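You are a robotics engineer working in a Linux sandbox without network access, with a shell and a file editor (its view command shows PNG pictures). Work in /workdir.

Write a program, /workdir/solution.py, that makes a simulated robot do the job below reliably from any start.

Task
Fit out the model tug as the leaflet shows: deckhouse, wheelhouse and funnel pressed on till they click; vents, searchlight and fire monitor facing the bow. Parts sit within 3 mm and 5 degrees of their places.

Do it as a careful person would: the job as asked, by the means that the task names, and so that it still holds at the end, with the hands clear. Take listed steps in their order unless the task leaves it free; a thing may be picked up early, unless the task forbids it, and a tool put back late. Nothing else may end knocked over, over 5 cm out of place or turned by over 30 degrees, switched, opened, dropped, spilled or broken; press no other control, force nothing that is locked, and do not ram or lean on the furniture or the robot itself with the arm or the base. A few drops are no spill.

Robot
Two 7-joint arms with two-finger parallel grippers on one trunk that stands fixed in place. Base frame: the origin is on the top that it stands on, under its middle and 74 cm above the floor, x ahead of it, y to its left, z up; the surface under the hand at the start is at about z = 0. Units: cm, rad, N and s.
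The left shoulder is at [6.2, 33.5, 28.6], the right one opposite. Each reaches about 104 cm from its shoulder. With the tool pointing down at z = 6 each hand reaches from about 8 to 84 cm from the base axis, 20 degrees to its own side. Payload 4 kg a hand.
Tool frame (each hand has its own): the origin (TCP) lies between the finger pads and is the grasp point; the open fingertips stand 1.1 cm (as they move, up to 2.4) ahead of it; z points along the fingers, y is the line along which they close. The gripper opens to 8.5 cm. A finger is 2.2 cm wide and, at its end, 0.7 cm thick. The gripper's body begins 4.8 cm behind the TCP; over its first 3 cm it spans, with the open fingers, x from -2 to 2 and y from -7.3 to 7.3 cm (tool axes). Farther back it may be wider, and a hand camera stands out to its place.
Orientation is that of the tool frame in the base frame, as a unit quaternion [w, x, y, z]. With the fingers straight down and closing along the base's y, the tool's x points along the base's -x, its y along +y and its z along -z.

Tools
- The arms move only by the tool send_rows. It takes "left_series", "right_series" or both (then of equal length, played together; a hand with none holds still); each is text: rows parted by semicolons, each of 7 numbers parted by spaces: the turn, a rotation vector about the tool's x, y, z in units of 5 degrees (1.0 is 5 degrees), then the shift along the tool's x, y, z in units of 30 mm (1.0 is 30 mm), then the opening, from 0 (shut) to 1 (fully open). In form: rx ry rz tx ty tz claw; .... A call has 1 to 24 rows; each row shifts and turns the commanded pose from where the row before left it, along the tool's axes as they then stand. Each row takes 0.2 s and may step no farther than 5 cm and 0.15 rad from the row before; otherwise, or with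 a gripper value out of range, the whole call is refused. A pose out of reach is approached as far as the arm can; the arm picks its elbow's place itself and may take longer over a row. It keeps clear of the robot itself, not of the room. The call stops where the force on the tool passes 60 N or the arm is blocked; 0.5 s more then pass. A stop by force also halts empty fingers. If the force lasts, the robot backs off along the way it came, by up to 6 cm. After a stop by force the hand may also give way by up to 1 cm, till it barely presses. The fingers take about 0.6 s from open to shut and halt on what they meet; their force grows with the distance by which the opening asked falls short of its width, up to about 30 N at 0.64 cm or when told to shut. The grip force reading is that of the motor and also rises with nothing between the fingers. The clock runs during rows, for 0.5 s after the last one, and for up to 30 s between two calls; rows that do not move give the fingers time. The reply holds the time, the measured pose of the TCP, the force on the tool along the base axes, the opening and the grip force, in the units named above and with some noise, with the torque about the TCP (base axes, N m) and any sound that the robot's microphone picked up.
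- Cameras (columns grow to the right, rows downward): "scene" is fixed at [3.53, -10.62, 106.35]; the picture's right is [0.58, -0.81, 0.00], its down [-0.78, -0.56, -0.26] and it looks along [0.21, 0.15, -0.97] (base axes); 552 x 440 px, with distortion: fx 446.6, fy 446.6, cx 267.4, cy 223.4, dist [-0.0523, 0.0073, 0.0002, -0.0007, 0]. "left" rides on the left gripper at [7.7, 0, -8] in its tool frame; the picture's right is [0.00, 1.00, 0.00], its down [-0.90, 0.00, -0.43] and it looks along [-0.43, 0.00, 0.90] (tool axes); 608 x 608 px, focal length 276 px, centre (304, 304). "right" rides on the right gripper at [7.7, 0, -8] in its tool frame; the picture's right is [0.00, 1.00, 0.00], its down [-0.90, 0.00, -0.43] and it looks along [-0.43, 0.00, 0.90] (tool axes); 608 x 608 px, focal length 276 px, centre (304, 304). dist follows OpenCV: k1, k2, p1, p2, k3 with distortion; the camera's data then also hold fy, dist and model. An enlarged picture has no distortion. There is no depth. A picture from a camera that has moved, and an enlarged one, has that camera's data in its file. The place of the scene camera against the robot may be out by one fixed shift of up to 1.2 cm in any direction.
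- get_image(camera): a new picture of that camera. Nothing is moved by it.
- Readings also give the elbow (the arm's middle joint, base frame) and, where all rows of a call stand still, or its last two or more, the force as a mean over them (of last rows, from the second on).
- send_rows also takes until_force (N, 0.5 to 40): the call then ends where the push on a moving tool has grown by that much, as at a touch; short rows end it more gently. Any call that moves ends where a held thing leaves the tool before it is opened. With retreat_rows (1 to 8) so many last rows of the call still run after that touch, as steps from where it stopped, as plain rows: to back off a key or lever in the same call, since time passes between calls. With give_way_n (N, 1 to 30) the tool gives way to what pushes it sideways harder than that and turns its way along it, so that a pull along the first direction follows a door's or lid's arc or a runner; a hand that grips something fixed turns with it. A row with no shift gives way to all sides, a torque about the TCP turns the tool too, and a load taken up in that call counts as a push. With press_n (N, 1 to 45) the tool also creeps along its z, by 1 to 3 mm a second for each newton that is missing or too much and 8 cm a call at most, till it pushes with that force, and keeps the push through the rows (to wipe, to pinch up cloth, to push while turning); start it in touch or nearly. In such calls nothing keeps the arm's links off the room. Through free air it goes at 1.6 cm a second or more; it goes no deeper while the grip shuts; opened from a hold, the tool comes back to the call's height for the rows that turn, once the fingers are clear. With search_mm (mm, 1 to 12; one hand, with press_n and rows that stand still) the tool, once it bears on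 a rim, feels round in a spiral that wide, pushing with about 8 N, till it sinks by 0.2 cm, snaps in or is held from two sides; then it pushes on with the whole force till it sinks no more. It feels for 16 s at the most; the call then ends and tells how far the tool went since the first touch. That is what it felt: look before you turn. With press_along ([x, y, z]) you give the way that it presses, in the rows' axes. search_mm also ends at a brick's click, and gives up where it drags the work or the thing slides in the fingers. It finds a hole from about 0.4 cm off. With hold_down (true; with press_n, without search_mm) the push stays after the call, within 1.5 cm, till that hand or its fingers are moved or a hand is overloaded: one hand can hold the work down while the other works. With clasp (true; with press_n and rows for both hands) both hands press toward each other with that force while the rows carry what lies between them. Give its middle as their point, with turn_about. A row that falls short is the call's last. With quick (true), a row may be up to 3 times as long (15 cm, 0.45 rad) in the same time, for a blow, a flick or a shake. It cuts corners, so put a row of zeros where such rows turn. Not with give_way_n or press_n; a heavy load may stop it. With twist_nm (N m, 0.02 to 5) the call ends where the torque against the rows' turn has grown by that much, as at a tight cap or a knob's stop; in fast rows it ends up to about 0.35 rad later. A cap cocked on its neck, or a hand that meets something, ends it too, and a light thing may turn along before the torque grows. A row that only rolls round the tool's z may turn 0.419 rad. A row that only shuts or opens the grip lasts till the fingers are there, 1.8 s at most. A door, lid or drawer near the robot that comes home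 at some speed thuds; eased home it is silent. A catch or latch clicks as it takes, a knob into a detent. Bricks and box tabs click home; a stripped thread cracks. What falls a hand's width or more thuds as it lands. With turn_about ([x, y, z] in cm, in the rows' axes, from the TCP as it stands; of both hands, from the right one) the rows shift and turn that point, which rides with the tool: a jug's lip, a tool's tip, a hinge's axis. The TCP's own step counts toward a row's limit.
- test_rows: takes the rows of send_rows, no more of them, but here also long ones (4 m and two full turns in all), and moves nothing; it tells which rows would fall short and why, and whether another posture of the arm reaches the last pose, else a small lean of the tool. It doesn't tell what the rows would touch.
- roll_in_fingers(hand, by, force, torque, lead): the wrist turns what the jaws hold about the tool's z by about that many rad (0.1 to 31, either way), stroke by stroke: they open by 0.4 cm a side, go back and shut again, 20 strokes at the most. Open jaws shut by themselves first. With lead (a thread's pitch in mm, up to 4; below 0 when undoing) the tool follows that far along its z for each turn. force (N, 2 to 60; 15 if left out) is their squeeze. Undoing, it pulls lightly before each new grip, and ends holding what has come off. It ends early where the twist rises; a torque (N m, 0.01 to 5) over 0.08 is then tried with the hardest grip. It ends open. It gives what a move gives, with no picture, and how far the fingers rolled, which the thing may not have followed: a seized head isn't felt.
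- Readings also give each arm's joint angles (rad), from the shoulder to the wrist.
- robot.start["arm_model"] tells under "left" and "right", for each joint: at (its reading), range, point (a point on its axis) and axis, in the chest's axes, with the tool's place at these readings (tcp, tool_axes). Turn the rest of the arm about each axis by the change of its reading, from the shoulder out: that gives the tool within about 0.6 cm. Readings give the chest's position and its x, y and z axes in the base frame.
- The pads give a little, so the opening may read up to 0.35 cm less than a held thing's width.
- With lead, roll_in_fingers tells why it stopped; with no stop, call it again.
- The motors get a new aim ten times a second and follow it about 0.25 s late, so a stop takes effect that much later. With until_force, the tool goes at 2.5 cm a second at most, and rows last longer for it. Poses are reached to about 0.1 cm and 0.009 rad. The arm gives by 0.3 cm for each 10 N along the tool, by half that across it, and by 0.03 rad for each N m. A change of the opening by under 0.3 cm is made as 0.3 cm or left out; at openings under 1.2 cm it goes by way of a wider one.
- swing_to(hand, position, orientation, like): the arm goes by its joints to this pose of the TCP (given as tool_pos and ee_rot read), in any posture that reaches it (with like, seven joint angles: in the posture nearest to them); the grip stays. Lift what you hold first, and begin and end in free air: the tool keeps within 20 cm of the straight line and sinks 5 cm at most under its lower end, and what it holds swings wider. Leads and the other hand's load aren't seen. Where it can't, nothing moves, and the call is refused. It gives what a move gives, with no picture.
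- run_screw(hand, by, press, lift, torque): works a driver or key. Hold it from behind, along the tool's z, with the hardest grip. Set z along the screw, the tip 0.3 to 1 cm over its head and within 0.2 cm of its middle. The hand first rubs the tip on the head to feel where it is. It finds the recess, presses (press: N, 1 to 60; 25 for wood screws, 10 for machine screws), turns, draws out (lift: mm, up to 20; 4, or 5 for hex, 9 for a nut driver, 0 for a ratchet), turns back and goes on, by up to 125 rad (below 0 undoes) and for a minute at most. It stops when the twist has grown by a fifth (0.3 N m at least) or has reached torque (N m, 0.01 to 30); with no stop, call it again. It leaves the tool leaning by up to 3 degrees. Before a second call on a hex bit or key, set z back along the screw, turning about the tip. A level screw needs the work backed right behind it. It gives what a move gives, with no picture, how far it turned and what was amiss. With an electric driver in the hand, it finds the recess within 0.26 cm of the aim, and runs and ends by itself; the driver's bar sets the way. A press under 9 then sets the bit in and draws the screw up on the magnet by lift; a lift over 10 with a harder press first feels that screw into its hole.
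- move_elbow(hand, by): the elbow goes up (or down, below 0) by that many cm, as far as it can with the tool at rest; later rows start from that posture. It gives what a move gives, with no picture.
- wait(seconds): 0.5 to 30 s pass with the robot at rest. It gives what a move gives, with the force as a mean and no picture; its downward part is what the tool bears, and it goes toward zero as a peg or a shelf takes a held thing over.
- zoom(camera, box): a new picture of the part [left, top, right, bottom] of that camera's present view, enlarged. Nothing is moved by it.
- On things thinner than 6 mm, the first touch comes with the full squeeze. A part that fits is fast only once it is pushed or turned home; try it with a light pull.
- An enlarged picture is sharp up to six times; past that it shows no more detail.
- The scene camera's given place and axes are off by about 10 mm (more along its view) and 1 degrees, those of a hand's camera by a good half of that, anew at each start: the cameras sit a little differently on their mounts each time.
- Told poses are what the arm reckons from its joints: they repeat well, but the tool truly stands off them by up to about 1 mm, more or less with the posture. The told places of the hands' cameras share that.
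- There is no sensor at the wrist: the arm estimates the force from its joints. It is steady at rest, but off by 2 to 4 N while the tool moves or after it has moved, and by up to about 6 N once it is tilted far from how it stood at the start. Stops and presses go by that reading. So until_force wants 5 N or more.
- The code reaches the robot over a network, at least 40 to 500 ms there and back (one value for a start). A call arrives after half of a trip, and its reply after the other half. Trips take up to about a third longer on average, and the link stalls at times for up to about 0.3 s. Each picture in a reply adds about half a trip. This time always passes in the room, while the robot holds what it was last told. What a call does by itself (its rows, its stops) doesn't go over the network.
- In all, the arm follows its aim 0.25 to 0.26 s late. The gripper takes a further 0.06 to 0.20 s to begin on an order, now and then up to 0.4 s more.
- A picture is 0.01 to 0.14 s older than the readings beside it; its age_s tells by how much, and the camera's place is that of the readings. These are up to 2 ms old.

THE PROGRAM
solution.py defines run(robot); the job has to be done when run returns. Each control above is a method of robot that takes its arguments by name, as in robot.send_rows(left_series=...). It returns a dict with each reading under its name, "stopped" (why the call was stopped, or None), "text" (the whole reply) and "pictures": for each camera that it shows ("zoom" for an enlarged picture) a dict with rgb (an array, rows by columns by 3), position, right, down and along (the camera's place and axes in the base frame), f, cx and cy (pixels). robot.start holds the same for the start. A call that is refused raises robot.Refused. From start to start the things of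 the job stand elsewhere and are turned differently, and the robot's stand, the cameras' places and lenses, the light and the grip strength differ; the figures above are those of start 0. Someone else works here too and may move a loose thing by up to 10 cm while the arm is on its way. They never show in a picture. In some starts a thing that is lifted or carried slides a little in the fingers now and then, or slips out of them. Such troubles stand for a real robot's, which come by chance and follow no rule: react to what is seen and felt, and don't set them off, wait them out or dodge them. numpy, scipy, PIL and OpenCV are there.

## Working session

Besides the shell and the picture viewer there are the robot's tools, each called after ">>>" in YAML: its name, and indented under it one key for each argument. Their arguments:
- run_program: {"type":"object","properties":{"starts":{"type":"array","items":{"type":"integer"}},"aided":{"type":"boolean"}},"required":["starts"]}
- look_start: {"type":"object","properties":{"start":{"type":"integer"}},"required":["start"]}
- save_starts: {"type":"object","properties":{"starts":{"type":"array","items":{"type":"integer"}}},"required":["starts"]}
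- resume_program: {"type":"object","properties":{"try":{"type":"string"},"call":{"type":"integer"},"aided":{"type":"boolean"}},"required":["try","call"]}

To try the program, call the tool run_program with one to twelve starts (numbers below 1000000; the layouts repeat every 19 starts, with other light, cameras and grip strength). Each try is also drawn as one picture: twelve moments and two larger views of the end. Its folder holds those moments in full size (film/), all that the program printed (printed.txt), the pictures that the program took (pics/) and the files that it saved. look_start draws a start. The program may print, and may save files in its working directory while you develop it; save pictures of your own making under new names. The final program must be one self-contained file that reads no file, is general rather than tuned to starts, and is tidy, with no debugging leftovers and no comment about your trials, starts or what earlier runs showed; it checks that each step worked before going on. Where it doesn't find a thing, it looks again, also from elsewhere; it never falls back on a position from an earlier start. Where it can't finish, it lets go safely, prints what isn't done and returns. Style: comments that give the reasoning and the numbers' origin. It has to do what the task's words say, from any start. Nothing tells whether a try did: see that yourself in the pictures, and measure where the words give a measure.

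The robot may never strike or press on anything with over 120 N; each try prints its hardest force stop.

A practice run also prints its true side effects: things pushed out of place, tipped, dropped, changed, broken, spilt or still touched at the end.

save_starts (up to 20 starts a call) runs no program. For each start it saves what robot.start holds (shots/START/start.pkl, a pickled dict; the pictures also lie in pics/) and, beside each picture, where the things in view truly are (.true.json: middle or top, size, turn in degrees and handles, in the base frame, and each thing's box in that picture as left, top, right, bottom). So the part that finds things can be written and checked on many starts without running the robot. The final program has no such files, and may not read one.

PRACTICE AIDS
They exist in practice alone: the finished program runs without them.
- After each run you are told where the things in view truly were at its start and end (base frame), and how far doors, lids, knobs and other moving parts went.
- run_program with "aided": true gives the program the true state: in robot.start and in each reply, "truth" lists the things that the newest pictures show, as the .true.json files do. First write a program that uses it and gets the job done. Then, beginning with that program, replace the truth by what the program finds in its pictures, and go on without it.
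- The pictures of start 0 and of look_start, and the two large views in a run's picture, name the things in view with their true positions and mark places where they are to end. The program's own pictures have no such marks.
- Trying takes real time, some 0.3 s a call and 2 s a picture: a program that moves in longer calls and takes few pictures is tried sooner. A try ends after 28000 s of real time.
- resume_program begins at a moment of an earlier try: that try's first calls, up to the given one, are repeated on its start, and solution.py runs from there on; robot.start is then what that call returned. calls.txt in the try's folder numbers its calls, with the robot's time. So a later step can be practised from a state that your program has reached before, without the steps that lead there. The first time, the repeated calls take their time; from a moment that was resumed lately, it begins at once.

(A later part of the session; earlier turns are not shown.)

```bash
cd /workdir; rm -rf runs/025*/pics; cat dev/lg; cat dev/rv.py; cat dev/x_debug.py; grep -n "monitor" -A14 dev/src/20_models.py | head -60; cat dev/src/55_kit.py
```

```text
#!/bin/bash
grep -v "elbow" /workdir/runs/$1/log.txt | sed 's/  */ /g; s/\[ /[/g; s/ \]/]/g; s/stopped in row/row/; s/(left hand)//; s/(right hand)//; s/: the force on the tool changed.*/touch/; s/; the commanded pose.*//; s/-0\. /0 /g; s/-0\.\]/0]/g; s/\b0\. /0 /g' | cut -c1-${2:-175}
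import glob,pickle,sys,os
exec('\n'.join(open(f).read() for f in sorted(glob.glob('/workdir/dev/src/*.py'))))
exec(open('/workdir/dev/draw.py').read())
from mont import montage
np.set_printoptions(suppress=True,linewidth=220,precision=2)
class Run:
    def __init__(s,d):
        s.d=d if '/' in d else '/workdir/runs/'+d; s.R=pickle.load(open(s.d+'/rec.pkl','rb'))
        s.V={r['n']:r for r in s.R if r['kind']=='view'}; s.F=[r for r in s.R if r['kind']=='fit']
    def view(s,n):
        r=s.V[n]; T=r['told']
        v=View(dict(rgb=cv2.imread(f'{s.d}/v{n:03d}.jpg')[...,::-1],f=r['f'],cx=r['centre'][0]+.5,cy=r['centre'][1]+.5,along=T[:3,2],down=T[:3,1],position=T[:3,3]),np.clip(r['w'],0,8.5))
        if not os.environ.get('NORGB'): v.rgb=cv2.imread(f'{s.d}/v{n:03d}.jpg')[...,::-1].astype('f4')
        v.camera=r['camera']; v.n=n; return v
# ---- development hooks
import pickle,time,sys,traceback,re,builtins
np.set_printoptions(suppress=True,linewidth=220,precision=2)
LOG=open('log.txt','w'); REC=[]; T0=time.time(); SC=[]; NV=[0]; TRUTH={}; NOW=[0]; CUR=[None]; ELB=[0]; WR=[0]
def log(*a): builtins.print(*a,file=LOG,flush=True)
def print(*a): log('!!',*a); builtins.print(*a)
def six(T): return f"{T[:3,3]} {(turn_between(np.eye(4),T)/DEG).round(1)}"
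def wrap(owner,name):
    def deco(f):
        old=getattr(owner,name) if owner else globals()[name]
        new=lambda *a,**k:f(old,*a,**k)
        setattr(owner,name,new) if owner else globals().__setitem__(name,new)
    return deco
def caller(n=3):
    while sys._getframe(n).f_code.co_name.startswith('<'): n+=1
    return sys._getframe(n).f_code.co_name
TN={'hull':'tug hull','deckhouse':'white deckhouse','wheelhouse':'brown wheel','port vent':'vent','starboard vent':'vent'}
def true_of(name,c):
    L=[t for k,v in TRUTH.items() if TN.get(name,name) in k for t in v]
    return min(L,key=lambda t:norm(c-t['centre'])) if L else None
def vs(name,shape,p):
    c=apply(p,shape.centre); t=true_of(name,c); s=f"c={c} t{angle(p[:3,2],Z)/DEG:.0f} y{np.arctan2(p[1,0],p[0,0])/DEG:.0f}"
    return s+(f" TRUE d={(t['centre']-c).round(1)} t{t['tilt']} y{t['yaw']:.0f}" if t else '')
def ev(r): return f"{r[0]:.0f}:{r[1]*100:.0f}/{r[2]*100:.0f}/{r[3]*100:.0f}"
@wrap(Scout,'__init__')
def _(old,s,r): SC.append(s); old(s,r)
@wrap(View,'__init__')
def _(old,v,picture,w):
    old(v,picture,w); v.n=NV[0]; NV[0]+=1; rgb=picture['rgb']; s=255/max(255,np.percentile(rgb[::3,::3],99.95))
    cv2.imwrite(f'v{v.n:03d}.jpg',cv2.convertScaleAbs(rgb,alpha=float(s))[...,::-1],[cv2.IMWRITE_JPEG_QUALITY,95,cv2.IMWRITE_JPEG_SAMPLING_FACTOR,cv2.IMWRITE_JPEG_SAMPLING_FACTOR_444])
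@wrap(Arm,'look')
def _(old,a,*x,**k):
    v=old(a,*x,**k); b=SC[0].bench
    v.rec=dict(kind='view',truth=dict(TRUTH),n=v.n,f=v.f,centre=v.centre,told=v.told,camera=v.camera,w=a.width,side=a.side,by=caller(),pose=a.pose,things={t.name:t.pose for t in b.things()},fitted=[p.name for p in b.fitted()],call=CALLS[0])
    REC.append(v.rec); return v
def note(by,name,views,pose,r):
    for v in views: v.rec['camera']=v.camera
    REC.append(dict(kind='fit',by=by,name=name,views=[v.n for v in views],pose=pose,ev=tuple(r)))
@wrap(Arm,'go')
def _(old,a,poses,*x,**k):
    r=old(a,poses,*x,**k); R=a.reply; c=caller()
    extra=' '.join(l for l in R['text'].split('\n') if not l.startswith(('left_','right_','time_s','chest','truth','head pan')) and 'joints allow' not in l)
    extra=re.sub(r'stops so far: \d+, the hardest at \d+ N','',extra).strip(); extra=re.sub(r'stopped in row (\d+) \(\w+ hand\): the force on the tool (has )?gr\w+ by',r'stop\1',extra)
    if k.keys()-{'rest'} and (c!='take' or R['stopped']) or extra or c=='grip':
        log(f"   go {c} #{CALLS[0]} t={R['time_s']:.0f} {' '.join(f'{q}={v}' for q,v in k.items() if q not in ('press_along','rest'))} p={a.pose[:3,3]} F={np.round(R[a.side+'_ft_force'])} w={a.width}",extra[:260])
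    return r
@wrap(Arm,'trim')
def _(old,a,p,tol):
    n=CALLS[0]; old(a,p,tol)
    if CALLS[0]-n>2 or a.distance(p)>tol: log(f'   trim {CALLS[0]-n} calls, left {(a.pose-p)[:3,3]} {norm(turn_between(a.pose,p)):.4f}')
@wrap(Arm,'swing')
def _(old,a,p): log('  SWING',a.side,a.reply[a.side+'_joint angles'],a.posture(p)); return old(a,p)
def name_of(shape): return ([t.name for t in [SC[0].bench.hull]+SC[0].bench.parts if t.shape is shape]+[None])[0]
PEND=[]
@wrap(None,'support')
def _(old,shape,views,pose):
    r=old(shape,views,pose); n=name_of(shape); c=caller()
    if c=='best_fit': c='attempt'
    if c in('check_neighbours','see_ship','attempt'):
        n=n or 'board'
        if r.shown>.2 or c=='attempt': PEND.append(f"{n[:4]*(c!='attempt')}{r[1]*100:.0f}"+(f"/{r[2]*100:.0f}" if c=='check_neighbours' else ''))
    elif n and c not in('likeliest','find_upright'):
        log(f'  {c} {n} v{[v.n for v in views]} {ev(r)}',vs(n,shape,pose)); note(c,n,views,pose,r)
        if c=='inspect':
            p=[p for p in SC[0].bench.parts if p.name==n][0]; log('  SEATED',n,apply(pose,shape.centre)-p.centre,(turn_between(p.pose,pose)/DEG).round(1))
    return r
def pend(): s=' '.join(PEND[:9]); PEND.clear(); return s
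@wrap(None,'likeliest')
def _(old,shape,views,poses):
    if PEND: log('  others',pend())
    p,r=old(shape,views,poses); n=name_of(shape)
    if p is None: log('  nothing for',n); return p,r
    log(f'  found {n} v{[v.n for v in views]} {ev(r)} low {apply(p,shape.corners)[:,2].min():.2f}',vs(n,shape,p)); note('find_part',n,views,p,r)
    return p,r
def planned(old,b,arm,p,*x):
    t=time.time(); m=old(b,arm,p,*x)
    log(f"PLAN {old.__name__[5:]} {p.name} {arm.side} {time.time()-t:.0f}s at {time.time()-T0:.0f}s #{CALLS[0]}",m and f"final={m.final} w={m.grip.width:.2f} y={m.grip.tool[:3,1]} tip={apply(m.grip.tool,fingertip(m.grip.width)*Z)} lean {lean(p.pose@m.grip.tool)/DEG:.0f}->{lean(m.target@m.grip.tool)/DEG:.0f} spare {m.spare} take={(p.pose@m.grip.tool)[:3,3]} leave={(m.target@m.grip.tool)[:3,3]}")
    return m
wrap(None,'plan')(planned); wrap(None,'plan_aside')(planned)
@wrap(Transfer,'check_grip')
def _(old,j,view):
    g=j.grip; c=j.part.shape.centre
    try: old(j,view)
    finally:
        log(f'  grip v{view.n}',pend(),apply(inv(j.grip.tool),c)-apply(inv(g.tool),c),(turn_between(inv(g.tool),inv(j.grip.tool))/DEG).round(1),f'w={j.arm.width}',vs(j.part.name,j.part.shape,j.part.pose).split('] ',1)[1]); note('check_grip',j.part.name,[view],j.part.pose,(0,0,0,0))
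@wrap(Transfer,'thread')
def _(old,j,target):
    r=old(j,target); log('  thread',r,(j.arm.pose-target@j.grip.tool)[:3,3]); return r
@wrap(Transfer,'carry_out')
def _(old,j):
    CUR[0]=j
    try: old(j)
    finally: CUR[0]=None
@wrap(Scout,'see_ship')
def _(old,j,views,spot):
    b=j.bench.hull.pose; r=old(j,views,spot); a=j.bench.hull.pose
    log('  ship',r,pend(),(apply(a@inv(b),spot)-spot)[:2],(turn_between(b,a)/DEG).round(2)[2]); note('see_ship','hull',views,a,(0,0,0,0)); return r
CALLS=[0]
class Proxy:
    def __init__(s,r): s._r=r
    def __getattr__(s,n):
        v=getattr(s._r,n)
        if n in('start','Refused'): return v
        def f(**k):
            CALLS[0]+=1; r=v(**k); new={}
            if 'right_elbow' in r: ELB[0]=min(ELB[0],r['right_elbow'][1])
            if n=='send_rows' and 'right_series' in k and r['right_elbow'][1]<-47: log('   WIDE',CALLS[0],r['right_elbow'],r['right_tool_pos'],r['right_joint angles'])
            for h in('left','right'):
                q=r.get(h+'_joint angles')
                if n in('send_rows','swing_to') and (h+'_series' in k or k.get('hand')==h) and q is not None and (abs(q[4])>1.6 or q[5]<0.05): WR[0]+=1; log('   WRIST',h,CALLS[0],r[h+'_tool_pos'],q)
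            if n=='move_elbow': log('   elbow',k['hand'],r[k['hand']+'_elbow'],r['stopped'] or '')
            for t in [t for t in r.get('truth') or [] if 'tilt' in t and 'yaw' in t]: new.setdefault(t['name'],[]).append(t)
            for name,L in new.items():
                j=CUR[0]; mine=j and j.arm.opening==0 and TN.get(j.part.name,j.part.name) in name
                for t in L:
                    O=TRUTH.get(name,[])
                    if len(O)>=len(L) and not mine:
                        o=min(O,key=lambda o:norm(np.subtract(o['centre'],t['centre'])))
                        if norm(np.subtract(o['centre'],t['centre']))>.25 or abs(o['tilt']-t['tilt'])>2 or abs(wrapped((o['yaw']-t['yaw'])*DEG))>2.5*DEG:
                            log(f"  ** MOVED #{CALLS[0]} {name} {o['centre']} y{o['yaw']:.0f} t{o['tilt']} -> {t['centre']} y{t['yaw']:.0f} t{t['tilt']}")
                if 'vent' in name and len(L)==1 and len(TRUTH.get(name,[]))==2: L=L+[max(TRUTH[name],key=lambda o:norm(np.subtract(o['centre'],L[0]['centre'])))]
                TRUTH[name]=L
            return r
        return f
def verdict(robot):
    for cam in('scene','left','right'): robot.get_image(camera=cam)
    h=true_of('hull',np.zeros(3)); H=shift((*h['centre'][:2],0))@turn(Z*h['yaw']*DEG); out=[]
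    for p in SC[0].bench.parts:
        c=apply(H@p.seats[0],p.shape.centre); t=true_of(p.name,c); n=len(p.seats)
        d=(t['centre']-c)@H[:3,:3]; y=wrapped(n*(t['yaw']-h['yaw'])*DEG)/DEG/n*(n<3)
        log('FINAL',p.name,d,round(y),t['tilt'])
        if norm(d)>.3 or abs(y)>2.5 or t['tilt']>2: out.append(f"{p.name} {d.round(1)} y{y:.0f} t{t['tilt']}")
    print('off:',out)
@wrap(None,'run')
def _(old,robot):
    P=Proxy(robot)
    try:
        old(P)
        if TRUTH: verdict(P)
    except Exception: log(traceback.format_exc()); print(traceback.format_exc()[-500:])
    pickle.dump(REC,open('rec.pkl','wb')); print(f"{time.time()-T0:.0f}s real, cpu {time.process_time():.0f}, {__import__('resource').getrusage(0).ru_maxrss//1024} MB, elbow {ELB[0]:.0f}, wrist {WR[0]}")
97:def monitor():
98-    barrel = {"at": (0, 0, 1.62), "axis": (1, 0, 0.46), "sides": 16}
99-    return [("red", turned([(0.55, 0), (0.55, 1.02), (0.22, 1.38)])), ("red", rod((0, 0, 1.2), (0, 0, 1.7), 0.28, 12)),
100-            ("red", turned([(0.35, -0.43), (0.36, 0.39), (0.16, 0.83)], **barrel)),
101-            ("red", turned([(0.23, 0.45), (0.18, 1.52)], **barrel)),
102-            ("brass", turned([(0.23, 1.5), (0.15, 1.81)], **barrel))]
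103-
104-
105-def searchlight():
106-    drum = {"at": (0, 0, 1.8), "axis": X}
107-    return [("brass", turned([(0.55, 0), (0.55, 1), (0.19, 1.11)])), ("brass", rod((0, 0, 1), (0, 0, 1.4), 0.25, 12)),
108-            ("brass", turned([(0.3, -0.65), (0.6, -0.4), (0.6, 0.6)], **drum)),
109-            ("brass", turned([(0.65, 0.52), (0.65, 0.65)], **drum)),
110-            ("white", turned([(0.55, 0.6), (0.55, 0.655), (0.3, 0.71), (0.05, 0.73)], **drum))]
111-
# ---------------------------------------------------------------- what is where

# These come on board B, and are looked for on its side first.
ON_THE_RIGHT = ("windlass", "wheelhouse", "roof", "fire monitor", "searchlight", "mast")
UPPER_DECK, TOP_DECK = DECK + 2.4, DECK + 5.8  # the tops of the deckhouse and of the roof


class Thing:
    """shape is what the cameras see of a thing, body what the fingers meet."""

    def __init__(self, name, shape, pose=None, body=None):
        self.name, self.shape, self.body, self.pose = name, shape, body or shape, pose

    @property
    def centre(self):
        return apply(self.pose, self.shape.centre)

    @property
    def top(self):
        return apply(self.pose, self.shape.corners)[:, 2].max()

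    def surroundings(self, margin):
        """Points that enclose it, with a margin."""
        return (apply(self.pose, self.shape.corners)[:, None] + margin * directions(12)).reshape(-1, 3)


class Part(Thing):
    """A part of the kit.

    seat is its place in the hull's frame, and ways tells how many turns about the vertical look
    alike there. Each hold names the axis along which the fingers close, the height at which they
    pinch, how far their tips should reach past that, and a cost.
    """

    def __init__(self, name, solids, seat, ways, holds, clicks=False, rolls=False, body=None):
        super().__init__(name, Shape(solids), body=body and Shape(body))
        self.seats = [shift(seat) @ turn(Z * 2 * np.pi * way / ways) for way in range(ways)]
        self.holds, self.clicks, self.rolls = holds, clicks, rolls
        self.most_lean = (18 if clicks else 34) * DEG  # of the hand that fits it: a hard push is best made straight
        self.side = "right" if name in ON_THE_RIGHT else "left"
        self.aboard = None  # its pose in the hull's frame, once it is fitted
        self.flaw = None  # what is wrong with it there, if that cannot be mended
        self.lost_at = None  # where it was last, while its pose is not known
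        self.failures = []  # the poses in which the tool took it, in moves that went wrong

    def lose(self, spot):
        self.lost_at, self.pose, self.aboard = spot, None, None


def kit():
    """The parts in the leaflet's order. The seats are those of the pegs that its arrows point at."""
    around = [apply(turn(Z * step * np.pi / 6), X) for step in range(6)]
    return [Part("deckhouse", deckhouse(), (0.4, 0, DECK), 1, [(Y, 1.9, 1.1, 0)], clicks=True),
            Part("windlass", windlass(), (10.1, 0, DECK), 2, [(X, 0.7, 0.5, 0), (Y, 0.7, 0.5, 0.3)]),
            Part("winch", winch(), (-7.9, 0, DECK), 2, [(Y, 0.7, 0.5, 0), (X, 0.7, 0.5, 0.3)], body=winch_body()),
            Part("lifeboat", lifeboat(), (-11.3, 0, DECK), 2, [(X, 1.6, 0.7, 0), (Y, 1.6, 0.7, 4)]),
            Part("flagstaff", flagstaff(), (-13.9, 0, DECK), 1, [(Y, 1.15, 0.7, 0)], rolls=True),
            Part("port vent", vent(), (-4.5, 1.4, UPPER_DECK), 1, [(X, 2.4, 1.0, 0)], rolls=True),
            Part("starboard vent", vent(), (-4.5, -1.4, UPPER_DECK), 1, [(X, 2.4, 1.0, 0)], rolls=True),
            Part("funnel", funnel(), (-1.6, 0, UPPER_DECK), 12, [(axis, 3.4, 1.4, 0) for axis in around], clicks=True, rolls=True),
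            Part("wheelhouse", wheelhouse(), (4.3, 0, UPPER_DECK), 1, [(Y, 1.8, 1.1, 0), (X, 1.8, 0.8, 0.2)], clicks=True),
            Part("roof", roof(), (4.3, 0, UPPER_DECK + 2.4), 1, [(Y, 0.65, 0.45, 0), (X, 0.65, 0.45, 0.2)]),
            Part("fire monitor", monitor(), (4.6, 1.2, TOP_DECK), 1, [(Y, 0.75, 0.5, 0)], rolls=True),
            Part("searchlight", searchlight(), (4.6, -1.2, TOP_DECK), 1, [(X, 1.8, 0.8, 0)], rolls=True),
            Part("mast", mast(), (1.3, 0, UPPER_DECK), 2, [(X, 5.9, 0.9, 0), (Y, 1.4, 0.7, 1)], rolls=True)]


def gap(shape, pose, things, limit=1.0):
    """How far, up to a limit, a shape stays from the table and from some things."""
    least = min(limit, apply(pose, shape.corners)[:, 2].min())
    for thing in things:
        if least > 0 and norm(thing.centre - apply(pose, shape.centre)) < shape.radius + thing.shape.radius + limit:
            relative = inv(thing.pose) @ pose
            least = min(thing.body.distance(apply(relative, shape.cloud), least).min(),
                        shape.distance(apply(inv(relative), thing.body.cloud), least).min())
    return least


class Bench:
    """All that stands on the table, as far as it has been found."""
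    CORNER, SIZE = np.array([-20, -80]), (110, 170)  # of the maps of the table, in cells of 1 cm

    def __init__(self):
        self.hull = Thing("hull", Shape(*hull(), spacing=0.15))
        self.boards = {"left": Thing("left board", Shape(board([(0, 0.2), (6.2, 0.2), (6.6, -6.3)]), spacing=0.25)),
                       "right": Thing("right board", Shape(board([(-6.2, 0), (0, 0), (6.2, 0)]), spacing=0.25))}
        self.label = Shape(label(), spacing=0.5)
        self.leaflet = Thing("leaflet", Shape(*leaflet(), spacing=0.5), body=Shape(leaflet_body(), spacing=0.5))
        self.basket = Thing("basket", Shape(*basket(), spacing=0.5))
        self.post, self.feet = Thing("post", post(), np.eye(4)), Thing("feet", feet(), np.eye(4))
        self.parts = kit()

    def things(self, *apart_from):
        everything = [*self.boards.values(), *self.parts, self.hull, self.leaflet, self.basket, self.post, self.feet]
        return [thing for thing in everything if thing.pose is not None and thing not in apart_from]

    def fitted(self):
        return [part for part in self.parts if part.aboard is not None]

    def loose(self):
        return [part for part in self.parts if part.aboard is None and part.pose is not None]

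    def ship_top(self):
        return max(thing.top for thing in [self.hull] + self.fitted())

    def beneath(self, spot):
        """What a part at about this height may lie on besides the table, each with the level of its top."""
        if spot[2] < DECK:
            return [(board, BOARD) for board in self.boards.values() if board.pose is not None]
        tops = {"hull": DECK, "deckhouse": UPPER_DECK, "wheelhouse": UPPER_DECK + 2.4, "roof": TOP_DECK}
        return [(thing, tops[thing.name]) for thing in [self.hull] + self.fitted() if thing.name in tops]

    def move_ship(self, pose):
        self.hull.pose = pose
        for part in self.fitted():
            part.pose = pose @ part.aboard

    def stage(self, views, *apart_from):
        """Tell views what is known to stand in them. Of the boards, only the labels can be taken for a part."""
        boards = self.boards.values()
        for view in views:
            view.stage([(self.label if thing in boards else thing.shape, thing.pose) for thing in self.things(*apart_from)])

    @classmethod
    def cells(cls, points):
        return tuple(np.clip(np.round(points[:, :2] - cls.CORNER).astype(int), 0, np.array(cls.SIZE) - 1).T)

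    def heights(self, *apart_from):
        heights = np.zeros(self.SIZE, np.float32)
        for thing in self.things(*apart_from):
            points = apply(thing.pose, thing.shape.cloud)
            np.maximum.at(heights, self.cells(points), points[:, 2])
        return heights

    def skyline(self, floor, *apart_from):
        """The heights that a travelling hand stays above: a floor, 2 cm from everything, and the walls.

        The arms' feet cannot be climbed over; the robot itself keeps clear of those.
        """
        heights = np.maximum(cv2.dilate(self.heights(self.feet, *apart_from), np.ones((5, 5), np.uint8)) + 2, floor)
        heights[BACK_WALL - self.CORNER[0]:] = heights[:, :RIGHT_WALL - self.CORNER[1]] = 99
        return heights

    def free_spots(self, arm, part):
        """A few level places within easy reach, as far from other things as may be."""
        heights = self.heights(part)
        room = cv2.distanceTransform((heights < BOARD + 0.8).astype(np.uint8), cv2.DIST_L2, 5).ravel()
        footprint = np.ones((2 * int(min(part.shape.radius, 3) + 1) + 1,) * 2, np.uint8)
        level = (cv2.dilate(heights, footprint) - cv2.erode(heights, footprint) < 0.15).ravel()
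        places = np.column_stack([grid(*map(range, self.SIZE)) + self.CORNER, heights.ravel()])
        merit = np.minimum(room, 9) - 0.25 * norm(places - (34, 24 * arm.sign, 0), axis=1)
        merit[~level | (room < part.shape.radius + 1) | (norm((places - arm.shoulder)[:, :2], axis=1) < 25)] = -99
        spots = []
        while len(spots) < 10 and merit.max() > -3:
            spots.append(places[merit.argmax()])
            merit[norm(places - spots[-1], axis=1) < 6] = -99
        return spots
```

```bash
cd /workdir/dev; ./lg 025_start266 200 | grep -n -E "PLAN|found fire|MOVED|LAY|RESULT|go lay|grip v|!!" | sed -n '18,90p'
```

```text
53:RESULT agstaff: (8,8) (48,47 s0 d0.48) UP
56:LAY flagstaff
59: grip v44 85 87 [0.03 0.02 0] [0 0 0.] w=2.05 t0 y-116 TRUE d=[0 0 0] t1 y-116
60: grip v45 80 78 [0 -0.01 0.] [0 0 0.] w=2.05 t48 y-30 TRUE d=[0 0.1 -0.1] t48 y-30
61: go lay #286 t=336 until_force=5 p=[25.09 12.21 4.9] F=[0 1. 4.] w=2.05 row 13 touch
62: ** MOVED #287 flagstaff [23.0, 13.0, 2.7] y-30 t48 -> [23.3, 12.8, 2.5] y-29 t57
64: ** MOVED #288 flagstaff [23.3, 12.8, 2.5] y-29 t57 -> [25.4, 14.2, 0.4] y-88 t96
67:PLAN aside flagstaff left 3s at 602s #307 final=False w=1.08 y=[1. 0.06 0.] tip=[-0.02 0.36 0.51] lean 0->0 spare 1.5 take=[23.23 13.51 2.65] leave=[48.61 21.68 2.65]
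68:PLAN flagstaff left 3s at 602s #307 final=False w=1.08 y=[1. 0.06 0.] tip=[-0.02 0.36 0.51] lean 0->0 spare 1.5 take=[23.23 13.51 2.65] leave=[48.61 21.68 2.65]
71: grip v51 88 89 [-0.01 -0.01 0] [0 0 0.] w=1.11 t95 y-88 TRUE d=[-0.1 0 0.] t95 y-88
72: grip v52 84 86 [0 0 0.] [0 0 0] w=1.11 t95 y-26 TRUE d=[0 0 0.1] t95 y-25
73: go lay #324 t=373 until_force=5 p=[48.71 21.66 2.65] F=[2. 1. 2.] w=1.11 row 12 touch
77:PLAN flagstaff left 2s at 659s #345 final=False w=1.07 y=[-1. 0 0] tip=[0 -0.51 0.45] lean 48->47 spare 1.5 take=[49.3 23.42 2.74] leave=[33.27 31.68 3.44]
80: grip v58 70 75 [-0.04 0.02 -0.04] [0 0 0] w=1.08 t95 y-26 TRUE d=[0 -0.1 0.4] t96 y-27
81: grip v59 70 75 [-0.01 0 0.01] [0 0 0] w=1.08 t0 y90 TRUE d=[0.3 0.1 -0.2] t1 y110
82: go lay #369 t=422 until_force=5 p=[33.27 31.74 3.37] F=[1. -1. 2.] w=1.08 row 13 touch
83: ** MOVED #370 flagstaff [31.4, 31.1, 3.9] y110 t0 -> [31.3, 31.1, 3.6] y109 t0
87:PLAN flagstaff left 5s at 730s #387 final=True w=1.08 y=[0 -1. 0.] tip=[0 0 0.85] lean 0->0 spare 1.5 take=[31.1 31.73 4.15] leave=[9.15 -0.94 9.45]
88:RESULT agstaff: (0,0) (48,47 s0 d0.48) UP
90: found fire monitor v[64, 66] 4:81/90/100 low 1.01 c=[37.77 -19.93 2.27] t0 y83 TRUE d=[0 -0.1 -0.1] t0 y83
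91:LAY fire monitor
95: grip v69 81 79 [-0.05 -0.07 0.02] [0 0 0] w=2.19 t0 y84 TRUE d=[0.1 -0.1 0] t2 y84
96: grip v70 73 76 [0 -0.01 0] [0 0 0] w=2.19 t48 y0 TRUE d=[-0.1 -0.1 0.1] t48 y2
97: go lay #431 t=482 until_force=5 p=[39.9 -11.94 2.74] F=[1. 0 3.] w=2.19 row 14 touch
98: ** MOVED #432 red fire monitor [39.9, -13.0, 1.3] y2 t48 -> [40.5, -12.0, 0.4] y9 t93
101: found fire monitor v[71, 73] 4:75/89/100 low 0.03 c=[40.55 -12.04 0.47] t93 y9 TRUE d=[-0.1 0 -0.1] t93 y9
102:PLAN aside fire monitor right 3s at 819s #453 final=False w=1.10 y=[0.98 -0.22 0.] tip=[0.09 0.38 0.01] lean 0->0 spare 1.5 take=[40.21 -13.37 2.64] leave=[38.46 -26.73 3.52]
103:PLAN fire monitor right 3s at 819s #453 final=False w=1.10 y=[0.98 -0.22 0.] tip=[0.09 0.38 0.01] lean 0->0 spare 1.5 take=[40.21 -13.37 2.64] leave=[38.46 -26.73 3.52]
107: grip v76 63 68 [-0.09 -0.02 0] [0 0 0.] w=1.08 t92 y9 TRUE d=[0 0.1 0.1] t91 y9
108: grip v77 64 70 [0.01 -0.01 0] [0 0 0.] w=1.08 t92 y-134 TRUE d=[0.1 -0.1 0.] t91 y-134
109: go lay #476 t=530 until_force=5 p=[38.54 -26.81 3.58] F=[-2. 2. 2.] w=1.08 row 12 touch
112: found fire monitor v[78, 80] 4:76/91/100 low 0.96 c=[39.06 -28.09 1.4] t91 y-134 TRUE d=[0 0.1 -0.1] t93 y-133
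113:PLAN fire monitor right 3s at 890s #496 final=False w=1.15 y=[0.97 -0.26 0.] tip=[-0.08 -0.43 0.4] lean 48->28 spare 1.5 take=[40.09 -28.35 3.55] leave=[40.01 -11.01 2.76]
116:!! The fire monitor has slid in the fingers.
117: grip v83 58 62 62 36 41 61 63 31 73 [0.09 -0.04 -0.04] [0.2 4.5 -0.2] w=1.11 t87 y-132 TRUE d=[0 0 0.] t95 y-128
118: grip v84 66 65 [0 0 0.] [0 0 0.] w=1.08 t15 y-150 TRUE d=[-0.1 0.1 0.1] t24 y-155
119: go lay #519 t=571 until_force=5 p=[39.91 -10.9 2.84] F=[0 1. 1.] w=1.08 row 13 touch
120: ** MOVED #520 red fire monitor [39.9, -13.0, 1.4] y-155 t24 -> [39.5, -14.4, 0.4] y154 t93
123: found fire monitor v[85, 87] 5:79/86/100 low 0.05 c=[39.42 -14.43 0.48] t93 y155 TRUE d=[0.1 0 -0.1] t93 y154
124:PLAN aside fire monitor right 4s at 952s #540 final=False w=1.09 y=[-0.98 0.2 0] tip=[0.08 0.37 0.01] lean 0->0 spare 1.5 take=[40.45 -13.54 2.63] leave=[38.2 -29.12 3.51]
125:PLAN fire monitor right 4s at 952s #540 final=False w=1.09 y=[-0.98 0.2 0] tip=[0.08 0.37 0.01] lean 0->0 spare 1.5 take=[40.45 -13.54 2.63] leave=[38.2 -29.12 3.51]
128: grip v90 80 79 [-0.03 0 0] [0 0 0.] w=1.08 t93 y155 TRUE d=[0.1 0.1 0.1] t92 y155
129: grip v91 73 69 [0 0.01 0.] [0 0 0] w=1.08 t93 y-12 TRUE d=[-0.1 -0.1 0.1] t92 y-12
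130: go lay #562 t=616 until_force=5 p=[38.33 -29.12 3.5] F=[-1. 0 2.] w=1.08 row 13 touch
133: found fire monitor v[92, 94] 4:73/89/100 low 0.95 c=[39.05 -28.1 1.38] t93 y-11 TRUE d=[-0.1 0 -0.1] t93 y-12
134:PLAN fire monitor right 2s at 1012s #583 final=False w=1.09 y=[-1. 0 0] tip=[0 -0.79 0.24] lean 57->22 spare 1.5 take=[39.14 -27.09 3.58] leave=[40.4 -29.4 3.7]
137: ** MOVED #595 red fire monitor [38.8, -27.9, 1.3] y-17 t89 -> [38.9, -27.9, 1.3] y-17 t93
140: found fire monitor v[97, 99] 4:74/89/100 low 0.96 c=[38.88 -27.93 1.38] t91 y-17 TRUE d=[0 0 -0.1] t93 y-17
141:PLAN fire monitor right 2s at 1050s #615 final=False w=1.09 y=[-1. 0 0] tip=[0 -0.8 0.27] lean 57->21 spare 1.5 take=[39.09 -26.93 3.57] leave=[40.37 -29.37 3.73]
146: found fire monitor v[102, 104] 4:76/90/100 low 0.94 c=[38.73 -27.9 1.36] t89 y-22 TRUE d=[0 0 -0.1] t93 y-22
147:PLAN fire monitor right 3s at 1097s #649 final=False w=1.09 y=[-0.96 0.27 0] tip=[-0.19 -0.67 0.28] lean 56->18 spare 1.5 take=[38.58 -26.77 3.49] leave=[40.69 -27.13 3.75]
150: grip v107 64 59 62 60 62 63 60 60 60 [-0.07 0.01 -0.1] [0 0 0] w=1.11 t89 y-22 TRUE d=[-0.1 -0.1 0.1] t96 y-19
151: grip v108 65 65 [-0.01 0 0.] [0 0 0] w=1.11 t15 y180 TRUE d=[0 0.1 0.] t23 y175
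152: go lay #671 t=726 until_force=5 p=[40.11 -26.34 3.81] F=[0 0 2.] w=1.11 row 11 touch
153: ** MOVED #672 red fire monitor [39.1, -27.9, 2.3] y175 t24 -> [39.0, -27.5, 2.2] y-161 t0
155:RESULT monitor: (0,0) (48,28 s15 d0.00) (0,0) (57,22 s15 d0.02) [get hold of the fire monitor] (57,21 s15 d0.00) [get hold of the fire monitor] (56,18 s15 d0.00)
157: found fire monitor v[109, 111] 5:83/92/100 low 1.00 c=[38.95 -27.53 2.26] t1 y-161 TRUE d=[0.1 0 -0.1] t0 y-161
158:LAY fire monitor
162: grip v114 69 73 [-0.06 0.01 0] [0 0 0] w=1.11 t0 y-161 TRUE d=[0.2 0 0] t2 y-162
163: grip v115 73 75 [0.04 0 -0.04] [0 0 0] w=1.11 t48 y120 TRUE d=[0 0 -0.1] t48 y119
164: go lay #714 t=767 until_force=5 p=[39.59 -23.03 3.56] F=[-1. 3. 1.] w=1.11 row 12 touch
165: ** MOVED #715 red fire monitor [39.0, -22.1, 2.5] y119 t48 -> [39.6, -23.1, 2.0] y119 t89
168: found fire monitor v[116, 118] 4:81/89/100 low 1.03 c=[39.58 -23.1 2.18] t89 y106 TRUE d=[0 0 -0.2] t89 y119
169:PLAN fire monitor right 3s at 1247s #735 final=False w=0.52 y=[0 -1. 0] tip=[0.28 0 2.36] lean 32->57 spare 1.5 take=[40.72 -25.17 3.82] leave=[34.47 -28.85 4.59]
172: grip v121 76 77 [-0.04 0.03 -0.03] [0 0 0] w=0.51 t89 y114 TRUE d=[0 0 0] t89 y177
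174: found fire monitor v[122, 123] 4:75/88/100 low 0.90 c=[35.29 -28.4 1.82] t160 y-110 TRUE d=[0 0 -0.1] t160 y-114
176: found fire monitor v[124, 126] 5:92/88/100 low 0.89 c=[35.3 -28.39 1.83] t160 y-113 TRUE d=[0 0 -0.1] t160 y-114
177:PLAN aside fire monitor right 2s at 1309s #787 final=False w=1.10 y=[0 1. 0.] tip=[0.42 0 0.77] lean 16->54 spare 1.5 take=[35.21 -28.73 4.54] leave=[35.11 -29.22 3.3]
178:PLAN fire monitor right 3s at 1309s #787 final=False w=1.10 y=[0 1. 0.] tip=[0.42 0 0.77] lean 16->54 spare 1.5 take=[35.21 -28.73 4.54] leave=[35.11 -29.22 3.3]
182: grip v129 83 83 [-0.05 0.03 0.02] [0 0 0.] w=1.11 t160 y-113 TRUE d=[0 0.1 -0.1] t160 y-113
183: grip v130 78 84 [0 0 0.] [0 0 0.] w=1.11 t90 y-65 TRUE d=[-0.1 0.1 -0.1] t90 y-54
184: go lay #817 t=866 until_force=5 p=[35.11 -29.29 3.35] F=[0 3. 0] w=1.11 row 14 touch
185: ** MOVED #818 red fire monitor [33.0, -28.0, 2.0] y-37 t89 -> [33.0, -28.0, 2.0] y-31 t89
```

```bash
cd /workdir/dev; for s in 266 275 279; do echo == $s; ./lg 025_start$s 190 | awk '/LAY fire/{f=1} f' | grep -E "^PLAN fire|MOVED|RESULT|grip v|!!" | grep -A5 -E "lean (4|5|1)[0-9]->" | grep -v "lean 0->0" | cut -c1-150; done | head -90
```

```text
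== 266
PLAN fire monitor right 3s at 890s #496 final=False w=1.15 y=[0.97 -0.26 0.] tip=[-0.08 -0.43 0.4] lean 48->28 spare 1.5 take=[40.09 -28.35 3.55] leav
!! The fire monitor has slid in the fingers.
 grip v83 58 62 62 36 41 61 63 31 73 [0.09 -0.04 -0.04] [0.2 4.5 -0.2] w=1.11 t87 y-132 TRUE d=[0 0 0.] t95 y-128
 grip v84 66 65 [0 0 0.] [0 0 0.] w=1.08 t15 y-150 TRUE d=[-0.1 0.1 0.1] t24 y-155
 ** MOVED #520 red fire monitor [39.9, -13.0, 1.4] y-155 t24 -> [39.5, -14.4, 0.4] y154 t93
--
PLAN fire monitor right 2s at 1012s #583 final=False w=1.09 y=[-1. 0 0] tip=[0 -0.79 0.24] lean 57->22 spare 1.5 take=[39.14 -27.09 3.58] leave=[40.4 
 ** MOVED #595 red fire monitor [38.8, -27.9, 1.3] y-17 t89 -> [38.9, -27.9, 1.3] y-17 t93
PLAN fire monitor right 2s at 1050s #615 final=False w=1.09 y=[-1. 0 0] tip=[0 -0.8 0.27] lean 57->21 spare 1.5 take=[39.09 -26.93 3.57] leave=[40.37 
PLAN fire monitor right 3s at 1097s #649 final=False w=1.09 y=[-0.96 0.27 0] tip=[-0.19 -0.67 0.28] lean 56->18 spare 1.5 take=[38.58 -26.77 3.49] lea
 grip v107 64 59 62 60 62 63 60 60 60 [-0.07 0.01 -0.1] [0 0 0] w=1.11 t89 y-22 TRUE d=[-0.1 -0.1 0.1] t96 y-19
 grip v108 65 65 [-0.01 0 0.] [0 0 0] w=1.11 t15 y180 TRUE d=[0 0.1 0.] t23 y175
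 ** MOVED #672 red fire monitor [39.1, -27.9, 2.3] y175 t24 -> [39.0, -27.5, 2.2] y-161 t0
RESULT monitor: (0,0) (48,28 s15 d0.00) (0,0) (57,22 s15 d0.02) [get hold of the fire monitor] (57,21 s15 d0.00) [get hold of the fire monitor] (56,18
 grip v114 69 73 [-0.06 0.01 0] [0 0 0] w=1.11 t0 y-161 TRUE d=[0.2 0 0] t2 y-162
--
PLAN fire monitor right 3s at 1309s #787 final=False w=1.10 y=[0 1. 0.] tip=[0.42 0 0.77] lean 16->54 spare 1.5 take=[35.21 -28.73 4.54] leave=[35.11 
 grip v129 83 83 [-0.05 0.03 0.02] [0 0 0.] w=1.11 t160 y-113 TRUE d=[0 0.1 -0.1] t160 y-113
 grip v130 78 84 [0 0 0.] [0 0 0.] w=1.11 t90 y-65 TRUE d=[-0.1 0.1 -0.1] t90 y-54
 ** MOVED #818 red fire monitor [33.0, -28.0, 2.0] y-37 t89 -> [33.0, -28.0, 2.0] y-31 t89
 grip v136 79 79 [-0.02 -0.01 0] [0 0 0] w=1.11 t89 y-24 TRUE d=[0.1 0 0] t89 y-2
--
PLAN fire monitor right 3s at 1446s #876 final=False w=0.49 y=[0 -1. 0] tip=[0.38 0.01 2.51] lean 16->58 spare 1.5 take=[38.08 -26.45 4.19] leave=[34.
 grip v143 74 82 [0 -0.06 0.] [0 0 0.] w=0.57 t89 y-31 TRUE d=[0 0 0.] t89 y-120
 grip v144 78 83 [0.01 0 -0.02] [0 0 0.] w=0.57 t15 y-30 TRUE d=[0 0 -0.1] t15 y-33
 ** MOVED #900 red fire monitor [33.0, -28.0, 2.4] y-33 t15 -> [35.1, -27.9, 1.3] y-80 t93
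!! The fire monitor has slid in the fingers.
--
PLAN fire monitor right 3s at 1592s #979 final=False w=1.15 y=[0.97 -0.25 0.] tip=[-0.08 -0.44 0.4] lean 48->28 spare 1.5 take=[40.19 -28.5 3.55] leav
 grip v161 63 71 53 40 69 71 35 62 43 [0.13 0.02 -0.15] [0 0 0.] w=1.11 t91 y-131 TRUE d=[0.2 0 0.] t99 y-130
 grip v162 66 73 [0 -0.01 0.] [0 0 0.] w=1.11 t15 y-151 TRUE d=[0 0 0.2] t23 y-158
 ** MOVED #1000 red fire monitor [40.0, -13.0, 1.5] y-158 t23 -> [40.0, -14.2, 0.4] y176 t93
RESULT monitor: (32,57 s0 d0.03) [r slipped out of the fingers] (16,54) (0,0) (16,58 s15 d0.00) (0,0) (48,28 s15 d0.00)
!! Stopped: end.
== 275
PLAN fire monitor right 3s at 995s #555 final=False w=0.84 y=[0 -1. 0.] tip=[-0.84 0.01 0.89] lean 40->24 spare 1.5 take=[38.8 -23.97 4.44] leave=[38.
 grip v88 86 88 [-0.02 -0.02 0.01] [0 0 0] w=0.68 t64 y1 TRUE d=[0.1 -0.1 0.] t63 y0
 grip v89 83 84 [0 0.01 0.] [0 0 0] w=0.68 t0 y-90 TRUE d=[0.1 -0.1 0.1] t1 y-90
RESULT monitor: (40,24 s0 d-0.00) UP
 grip v99 66 67 [-0.09 0.08 0.06] [0 0 0.] w=2.2 t0 y-90 TRUE d=[0.2 0 0.1] t3 y-90
--
PLAN fire monitor right 2s at 1304s #744 final=False w=1.10 y=[0.97 0.23 0] tip=[-0.16 0.68 0.17] lean 56->22 spare 1.5 take=[48.86 -34.35 2.68] leave
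 grip v120 56 61 61 63 64 60 63 64 63 [0 -0.05 0.01] [0 0 0] w=1.08 t93 y-161 TRUE d=[0 -0.1 0] t93 y-162
 grip v121 62 59 59 57 63 61 61 59 62 [-0.04 0.06 0.02] [0 0 0] w=1.08 t15 y-89 TRUE d=[0 0 -0.1] t15 y-88
 ** MOVED #770 red fire monitor [38.0, -24.0, 2.2] y-88 t15 -> [37.3, -24.9, 1.3] y-45 t93
 grip v127 76 79 [-0.04 -0.01 0.] [0 0 0.] w=1.12 t92 y-45 TRUE d=[-0.1 -0.1 0.1] t95 y-45
--
PLAN fire monitor right 2s at 1469s #834 final=False w=1.14 y=[0.97 0.23 0] tip=[-0.09 0.48 0.38] lean 48->28 spare 1.5 take=[44.78 -23.1 3.56] leave=
!! The fire monitor has slid in the fingers.
 grip v134 53 57 53 56 53 51 51 24 26 [-0.35 0.01 0] [-1. 7.2 -0.9] w=1.12 t98 y165 TRUE d=[0 0 0.3] t100 y163
 grip v135 69 70 [-0.02 -0.01 0.01] [0 0 0] w=1.12 t15 y-90 TRUE d=[0.3 0 0.1] t17 y-84
 ** MOVED #860 red fire monitor [38.3, -24.0, 2.6] y-84 t18 -> [36.9, -24.4, 1.3] y-72 t93
--
PLAN fire monitor right 3s at 1618s #915 final=False w=1.09 y=[0.98 0.22 0] tip=[-0.1 0.45 0.35] lean 48->30 spare 1.5 take=[50.37 -28.84 2.68] leave=
!! The fire monitor has slid in the fingers.
 grip v148 60 60 57 59 59 56 59 25 30 [-0.36 -0.05 0.02] [4.2 -11.4 5.1] w=1.08 t81 y-169 TRUE d=[0 -0.1 0.3] t93 y-171
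 grip v149 64 64 [-0.01 0 0.] [0 0 0.] w=1.08 t15 y-89 TRUE d=[0.3 0.1 0.1] t27 y-82
 ** MOVED #937 red fire monitor [38.3, -23.9, 2.3] y-82 t27 -> [37.6, -25.2, 1.3] y-53 t93
== 279
PLAN fire monitor right 2s at 999s #509 final=False w=1.09 y=[-0.97 -0.24 0.] tip=[-0.11 0.44 0.35] lean 48->29 spare 1.5 take=[32.81 -38.79 2.69] lea
PLAN fire monitor right 4s at 1064s #555 final=False w=1.10 y=[-0.98 0.22 0] tip=[-0.14 -0.65 0.2] lean 56->22 spare 1.5 take=[31.9 -41.54 2.63] leave
 grip v90 69 69 [-0.04 -0.02 -0.05] [0 0 0.] w=1.08 t93 y-79 TRUE d=[-0.1 0.1 0.] t96 y-77
 grip v91 72 67 [0 0.01 0.] [0 0 0.] w=1.08 t15 y90 TRUE d=[0 -0.1 0] t19 y88
 ** MOVED #581 red fire monitor [32.0, -38.1, 1.4] y88 t20 -> [31.5, -37.1, 0.4] y39 t93
 grip v97 79 79 [-0.01 0 0.] [0 0 0.] w=1.08 t93 y38 TRUE d=[-0.1 0 -0.1] t92 y38
--
PLAN fire monitor right 3s at 1438s #756 final=False w=1.15 y=[0.97 -0.24 0.] tip=[-0.08 -0.44 0.39] lean 48->29 spare 1.5 take=[32.99 -37.79 2.65] le
 grip v121 67 73 [-0.02 -0.04 0.02] [0 0 0] w=1.15 t92 y-103 TRUE d=[0.2 -0.1 0.] t96 y-100
!! The fire monitor has slid in the fingers.
 grip v122 54 75 75 36 75 76 51 60 44 [0.1 0.02 -0.09] [2.6 -6.8 -2.4] w=1.12 t22 y33 TRUE d=[0 -0.1 0.1] t24 y31
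 ** MOVED #779 red fire monitor [50.1, -25.1, 1.7] y28 t17 -> [50.2, -22.9, 0.4] y25 t93
--
PLAN fire monitor right 4s at 1608s #841 final=False w=1.15 y=[0.98 -0.2 0.] tip=[-0.06 -0.44 0.38] lean 48->30 spare 1.5 take=[32.99 -37.7 2.65] leav
 grip v135 67 65 [0.03 -0.06 -0.03] [0 0 0] w=1.12 t93 y-103 TRUE d=[0.3 0 0.] t94 y-98
 grip v136 73 78 [0.01 0.02 0.01] [0 0 0] w=1.12 t15 y30 TRUE d=[0 0 0.2] t17 y31
 ** MOVED #867 red fire monitor [50.0, -25.0, 1.6] y31 t17 -> [50.3, -23.5, 0.4] y9 t93
 grip v142 77 73 73 76 79 78 68 78 78 [-0.17 -0.01 0] [0 0 0] w=1.12 t94 y9 TRUE d=[0 0 0.1] t93 y10
--
PLAN fire monitor right 2s at 1776s #929 final=False w=1.15 y=[-0.99 0.12 0] tip=[-0.03 -0.46 0.34] lean 56->24 spare 1.5 take=[32.88 -37.3 2.41] leav
!! The fire monitor has slid in the fingers.
 grip v149 55 46 36 49 45 44 47 20 16 [-0.4 0.06 -0.03] [-9.6 2. -11.3] w=1.36 t98 y-73 TRUE d=[0.1 0 0.5] t109 y-63
 grip v150 64 70 66 71 65 67 71 69 66 [-0.11 -0.05 0.06] [0 0 0.] w=1.19 t15 y90 TRUE d=[0.5 -0.3 0.2] t31 y75
 ** MOVED #957 red fire monitor [32.5, -38.3, 1.7] y75 t31 -> [29.9, -37.3, 0.8] y118 t160
RESULT monitor: (0,0) (48,29 s15 d0.01) (0,0) (48,30 s15 d0.05) (0,0) (56,24 s15 d0.00)
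```

```bash
cd /workdir/dev; ./lg 025_start279 230 | grep -n -B14 -A8 "RESULT monitor: (0,0) (48,29 s15 d0.05)" | cut -c1-260; echo; ./lg 025_start275 200 | grep -n -m1 -B22 "RESULT agstaff" | head -16
```

```text
145- go grip #660 t=942 p=[31.71 -36.97 2.67] F=[-1. 0 2.] w=1.15 
146-!! The fire monitor has slid in the fingers.
147- grip v104 66 81 81 83 68 81 83 69 80 [-0.01 0 -0.14] [-12.6 -0.3 -0.7] w=1.15 t93 y-134 TRUE d=[0.1 0 0.] t93 y-133
148- WIDE 668 [17.28, -54.6, 62.9] [31.49, -37.24, 5.48] [-1.058, 0.63, -0.892, 2.529, 1.323, 0.291, -1.744]
149- go lay #668 t=957 until_force=5 p=[31.49 -37.24 5.48] F=[0 1. 2.] w=1.15 the right upper arm leant on something, up to 148 N hardest press of base, trunk or arm so far: 139 N stops so far: 1 row 6 : the arm was blocked (upper arm
150- WIDE 669 [17.28, -54.6, 62.9] [31.8, -37.41, 5.63] [-1.058, 0.63, -0.913, 2.529, 1.375, 0.314, -1.803]
151- go lay #669 t=958 until_force=8 p=[31.8 -37.41 5.63] F=[2. 0 2.] w=1.15 the right upper arm leant on something, up to 59 N hardest press of base, trunk or arm so far: 139 N stops so far: 2 row 3 : the arm was blocked (upper arm o
152- WIDE 670 [17.41, -54.6, 62.8] [31.71, -37.32, 5.53] [-1.052, 0.632, -0.908, 2.532, 1.388, 0.312, -1.806]
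153- ** MOVED #670 red fire monitor [32.5, -38.2, 3.5] y-131 t92 -> [32.7, -38.2, 0.4] y-131 t93
154- go grip #670 t=960 p=[31.71 -37.32 5.53] F=[2. 1. 2.] w=2.76 the right upper arm leant on something, up to 8 N hardest press of base, trunk or arm so far: 139 N stops so far: 2
155- WIDE 671 [15.61, -54.59, 63.41] [31.71, -37.38, 6.78] [-1.115, 0.609, -0.998, 2.522, 1.246, 0.354, -1.677]
156- go let_go #671 t=962 p=[31.71 -37.38 6.78] F=[-1. 0 1.] w=2.76 the right upper arm leant on something, up to 43 N hardest press of base, trunk or arm so far: 139 N stops so far: 3 row 3 : the arm was blocked (upper arm on somethi
157- WIDE 673 [15.4, -54.62, 63.49] [31.8, -37.14, 7.15] [-1.124, 0.606, -1.031, 2.519, 1.22, 0.374, -1.658]
158- go follow #673 t=964 p=[31.8 -37.14 7.15] F=[1. 0 0.] w=8.5 the right upper arm leant on something, up to 45 N hardest press of base, trunk or arm so far: 139 N stops so far: 4 row 1 : the arm was blocked
159:RESULT monitor: (0,0) (48,29 s15 d0.05) [r slipped out of the fingers] (56,22 s15 d0.02) (0,0) (0,0) [om to leave the fire monitor] [the right hand was stopped on its way]
160- WIDE 675 [14.49, -54.61, 63.69] [31.9, -37.04, 7.88] [-1.157, 0.599, -1.089, 2.513, 1.173, 0.401, -1.614]
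161- go follow #675 t=965 p=[31.9 -37.04 7.88] F=[0 -2. 2.] w=8.5 the right upper arm leant on something, up to 28 N hardest press of base, trunk or arm so far: 139 N stops so far: 5 row 1 : the arm was blocked
162-RESULT monitor: [the right hand was stopped on its way]
163- WIDE 677 [13.4, -54.61, 63.91] [31.96, -36.98, 8.83] [-1.203, 0.586, -1.161, 2.503, 1.108, 0.438, -1.553]
164- go follow #677 t=967 p=[31.96 -36.98 8.83] F=[0 2. 2.] w=8.5 the right upper arm leant on something, up to 43 N hardest press of base, trunk or arm so far: 139 N stops so far: 6 row 2 : the arm was blocked (upper arm on something
165-RESULT monitor: [the right hand was stopped on its way]
166- WIDE 679 [8.89, -54.61, 64.6] [32.01, -37.01, 12.55] [-1.389, 0.559, -1.422, 2.449, 0.874, 0.585, -1.372]
167- go follow #679 t=968 p=[32.01 -37.01 12.55] F=[2. 1. 0.] w=8.5 the right upper arm leant on something, up to 19 N hardest press of base, trunk or arm so far: 139 N stops so far: 7 row 3 : the arm was blocked

44-PLAN aside flagstaff left 4s at 466s #221 final=False w=1.08 y=[1. -0.08 0] tip=[-0.03 -0.37 0.51] lean 0->0 spare 1.5 take=[31.94 25.49 3.57] leave=[31.84 25.46 3.55]
45-PLAN flagstaff left 5s at 466s #221 final=False w=1.08 y=[1. -0.08 0] tip=[-0.03 -0.37 0.51] lean 0->0 spare 1.5 take=[31.94 25.49 3.57] leave=[31.84 25.46 3.55]
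46- take flagstaff v[32] 7:87/74/100 c=[30.12 23.98 1.29] t95 y-34 TRUE d=[0 0 0.] t96 y-34
47- go grip #232 t=300 p=[31.94 25.51 3.54] F=[-1. 0 2.] w=1.12 
48-!! The flagstaff has slid in the fingers.
49- grip v33 61 74 74 74 76 74 57 77 59 [-0.01 0.04 -0.04] [-7.8 -2.1 0.6] w=1.12 t93 y-35 TRUE d=[-0.1 0 0.] t94 y-33
50- go lay #238 t=311 until_force=5 p=[32.1 25.23 3.52] F=[-1. 0 3.] w=1.12 row 20 touch
51- go grip #239 t=312 p=[32.12 25.22 3.54] F=[-2. 1. 4.] w=2.72 
52- others boar80/95 deck86/94 winc61/91 life76/92 port56/88 star44/96 funn74/84
53- found flagstaff v[34, 36] 9:85/91/100 low 0.92 c=[30.03 23.89 1.33] t95 y-33 TRUE d=[0 0.1 0] t96 y-33
54-PLAN flagstaff left 2s at 533s #258 final=False w=1.07 y=[-1. 0.06 0.] tip=[0.03 0.5 0.44] lean 48->47 spare 1.5 take=[30.85 23.91 3.67] leave=[33.26 9.19 2.55]
55- take flagstaff v[38] 6:82/85/100 c=[30.05 23.96 1.31] t95 y-33 TRUE d=[0 0 0] t96 y-33
56- go grip #269 t=342 p=[30.87 24. 3.64] F=[-2. 0 4.] w=1.08 
57-!! The flagstaff has slid in the fingers.
58- grip v39 52 69 70 64 32 27 34 49 50 [-0.13 -0.02 -0.12] [-5.7 -0.6 5.1] w=1.08 t96 y-32 TRUE d=[0 0 0] t96 y-32
59- grip v40 82 84 [-0.01 0 -0.01] [0 0 0.] w=1.08 t0 y-90 TRUE d=[0 0 0.] t1 y-90
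```

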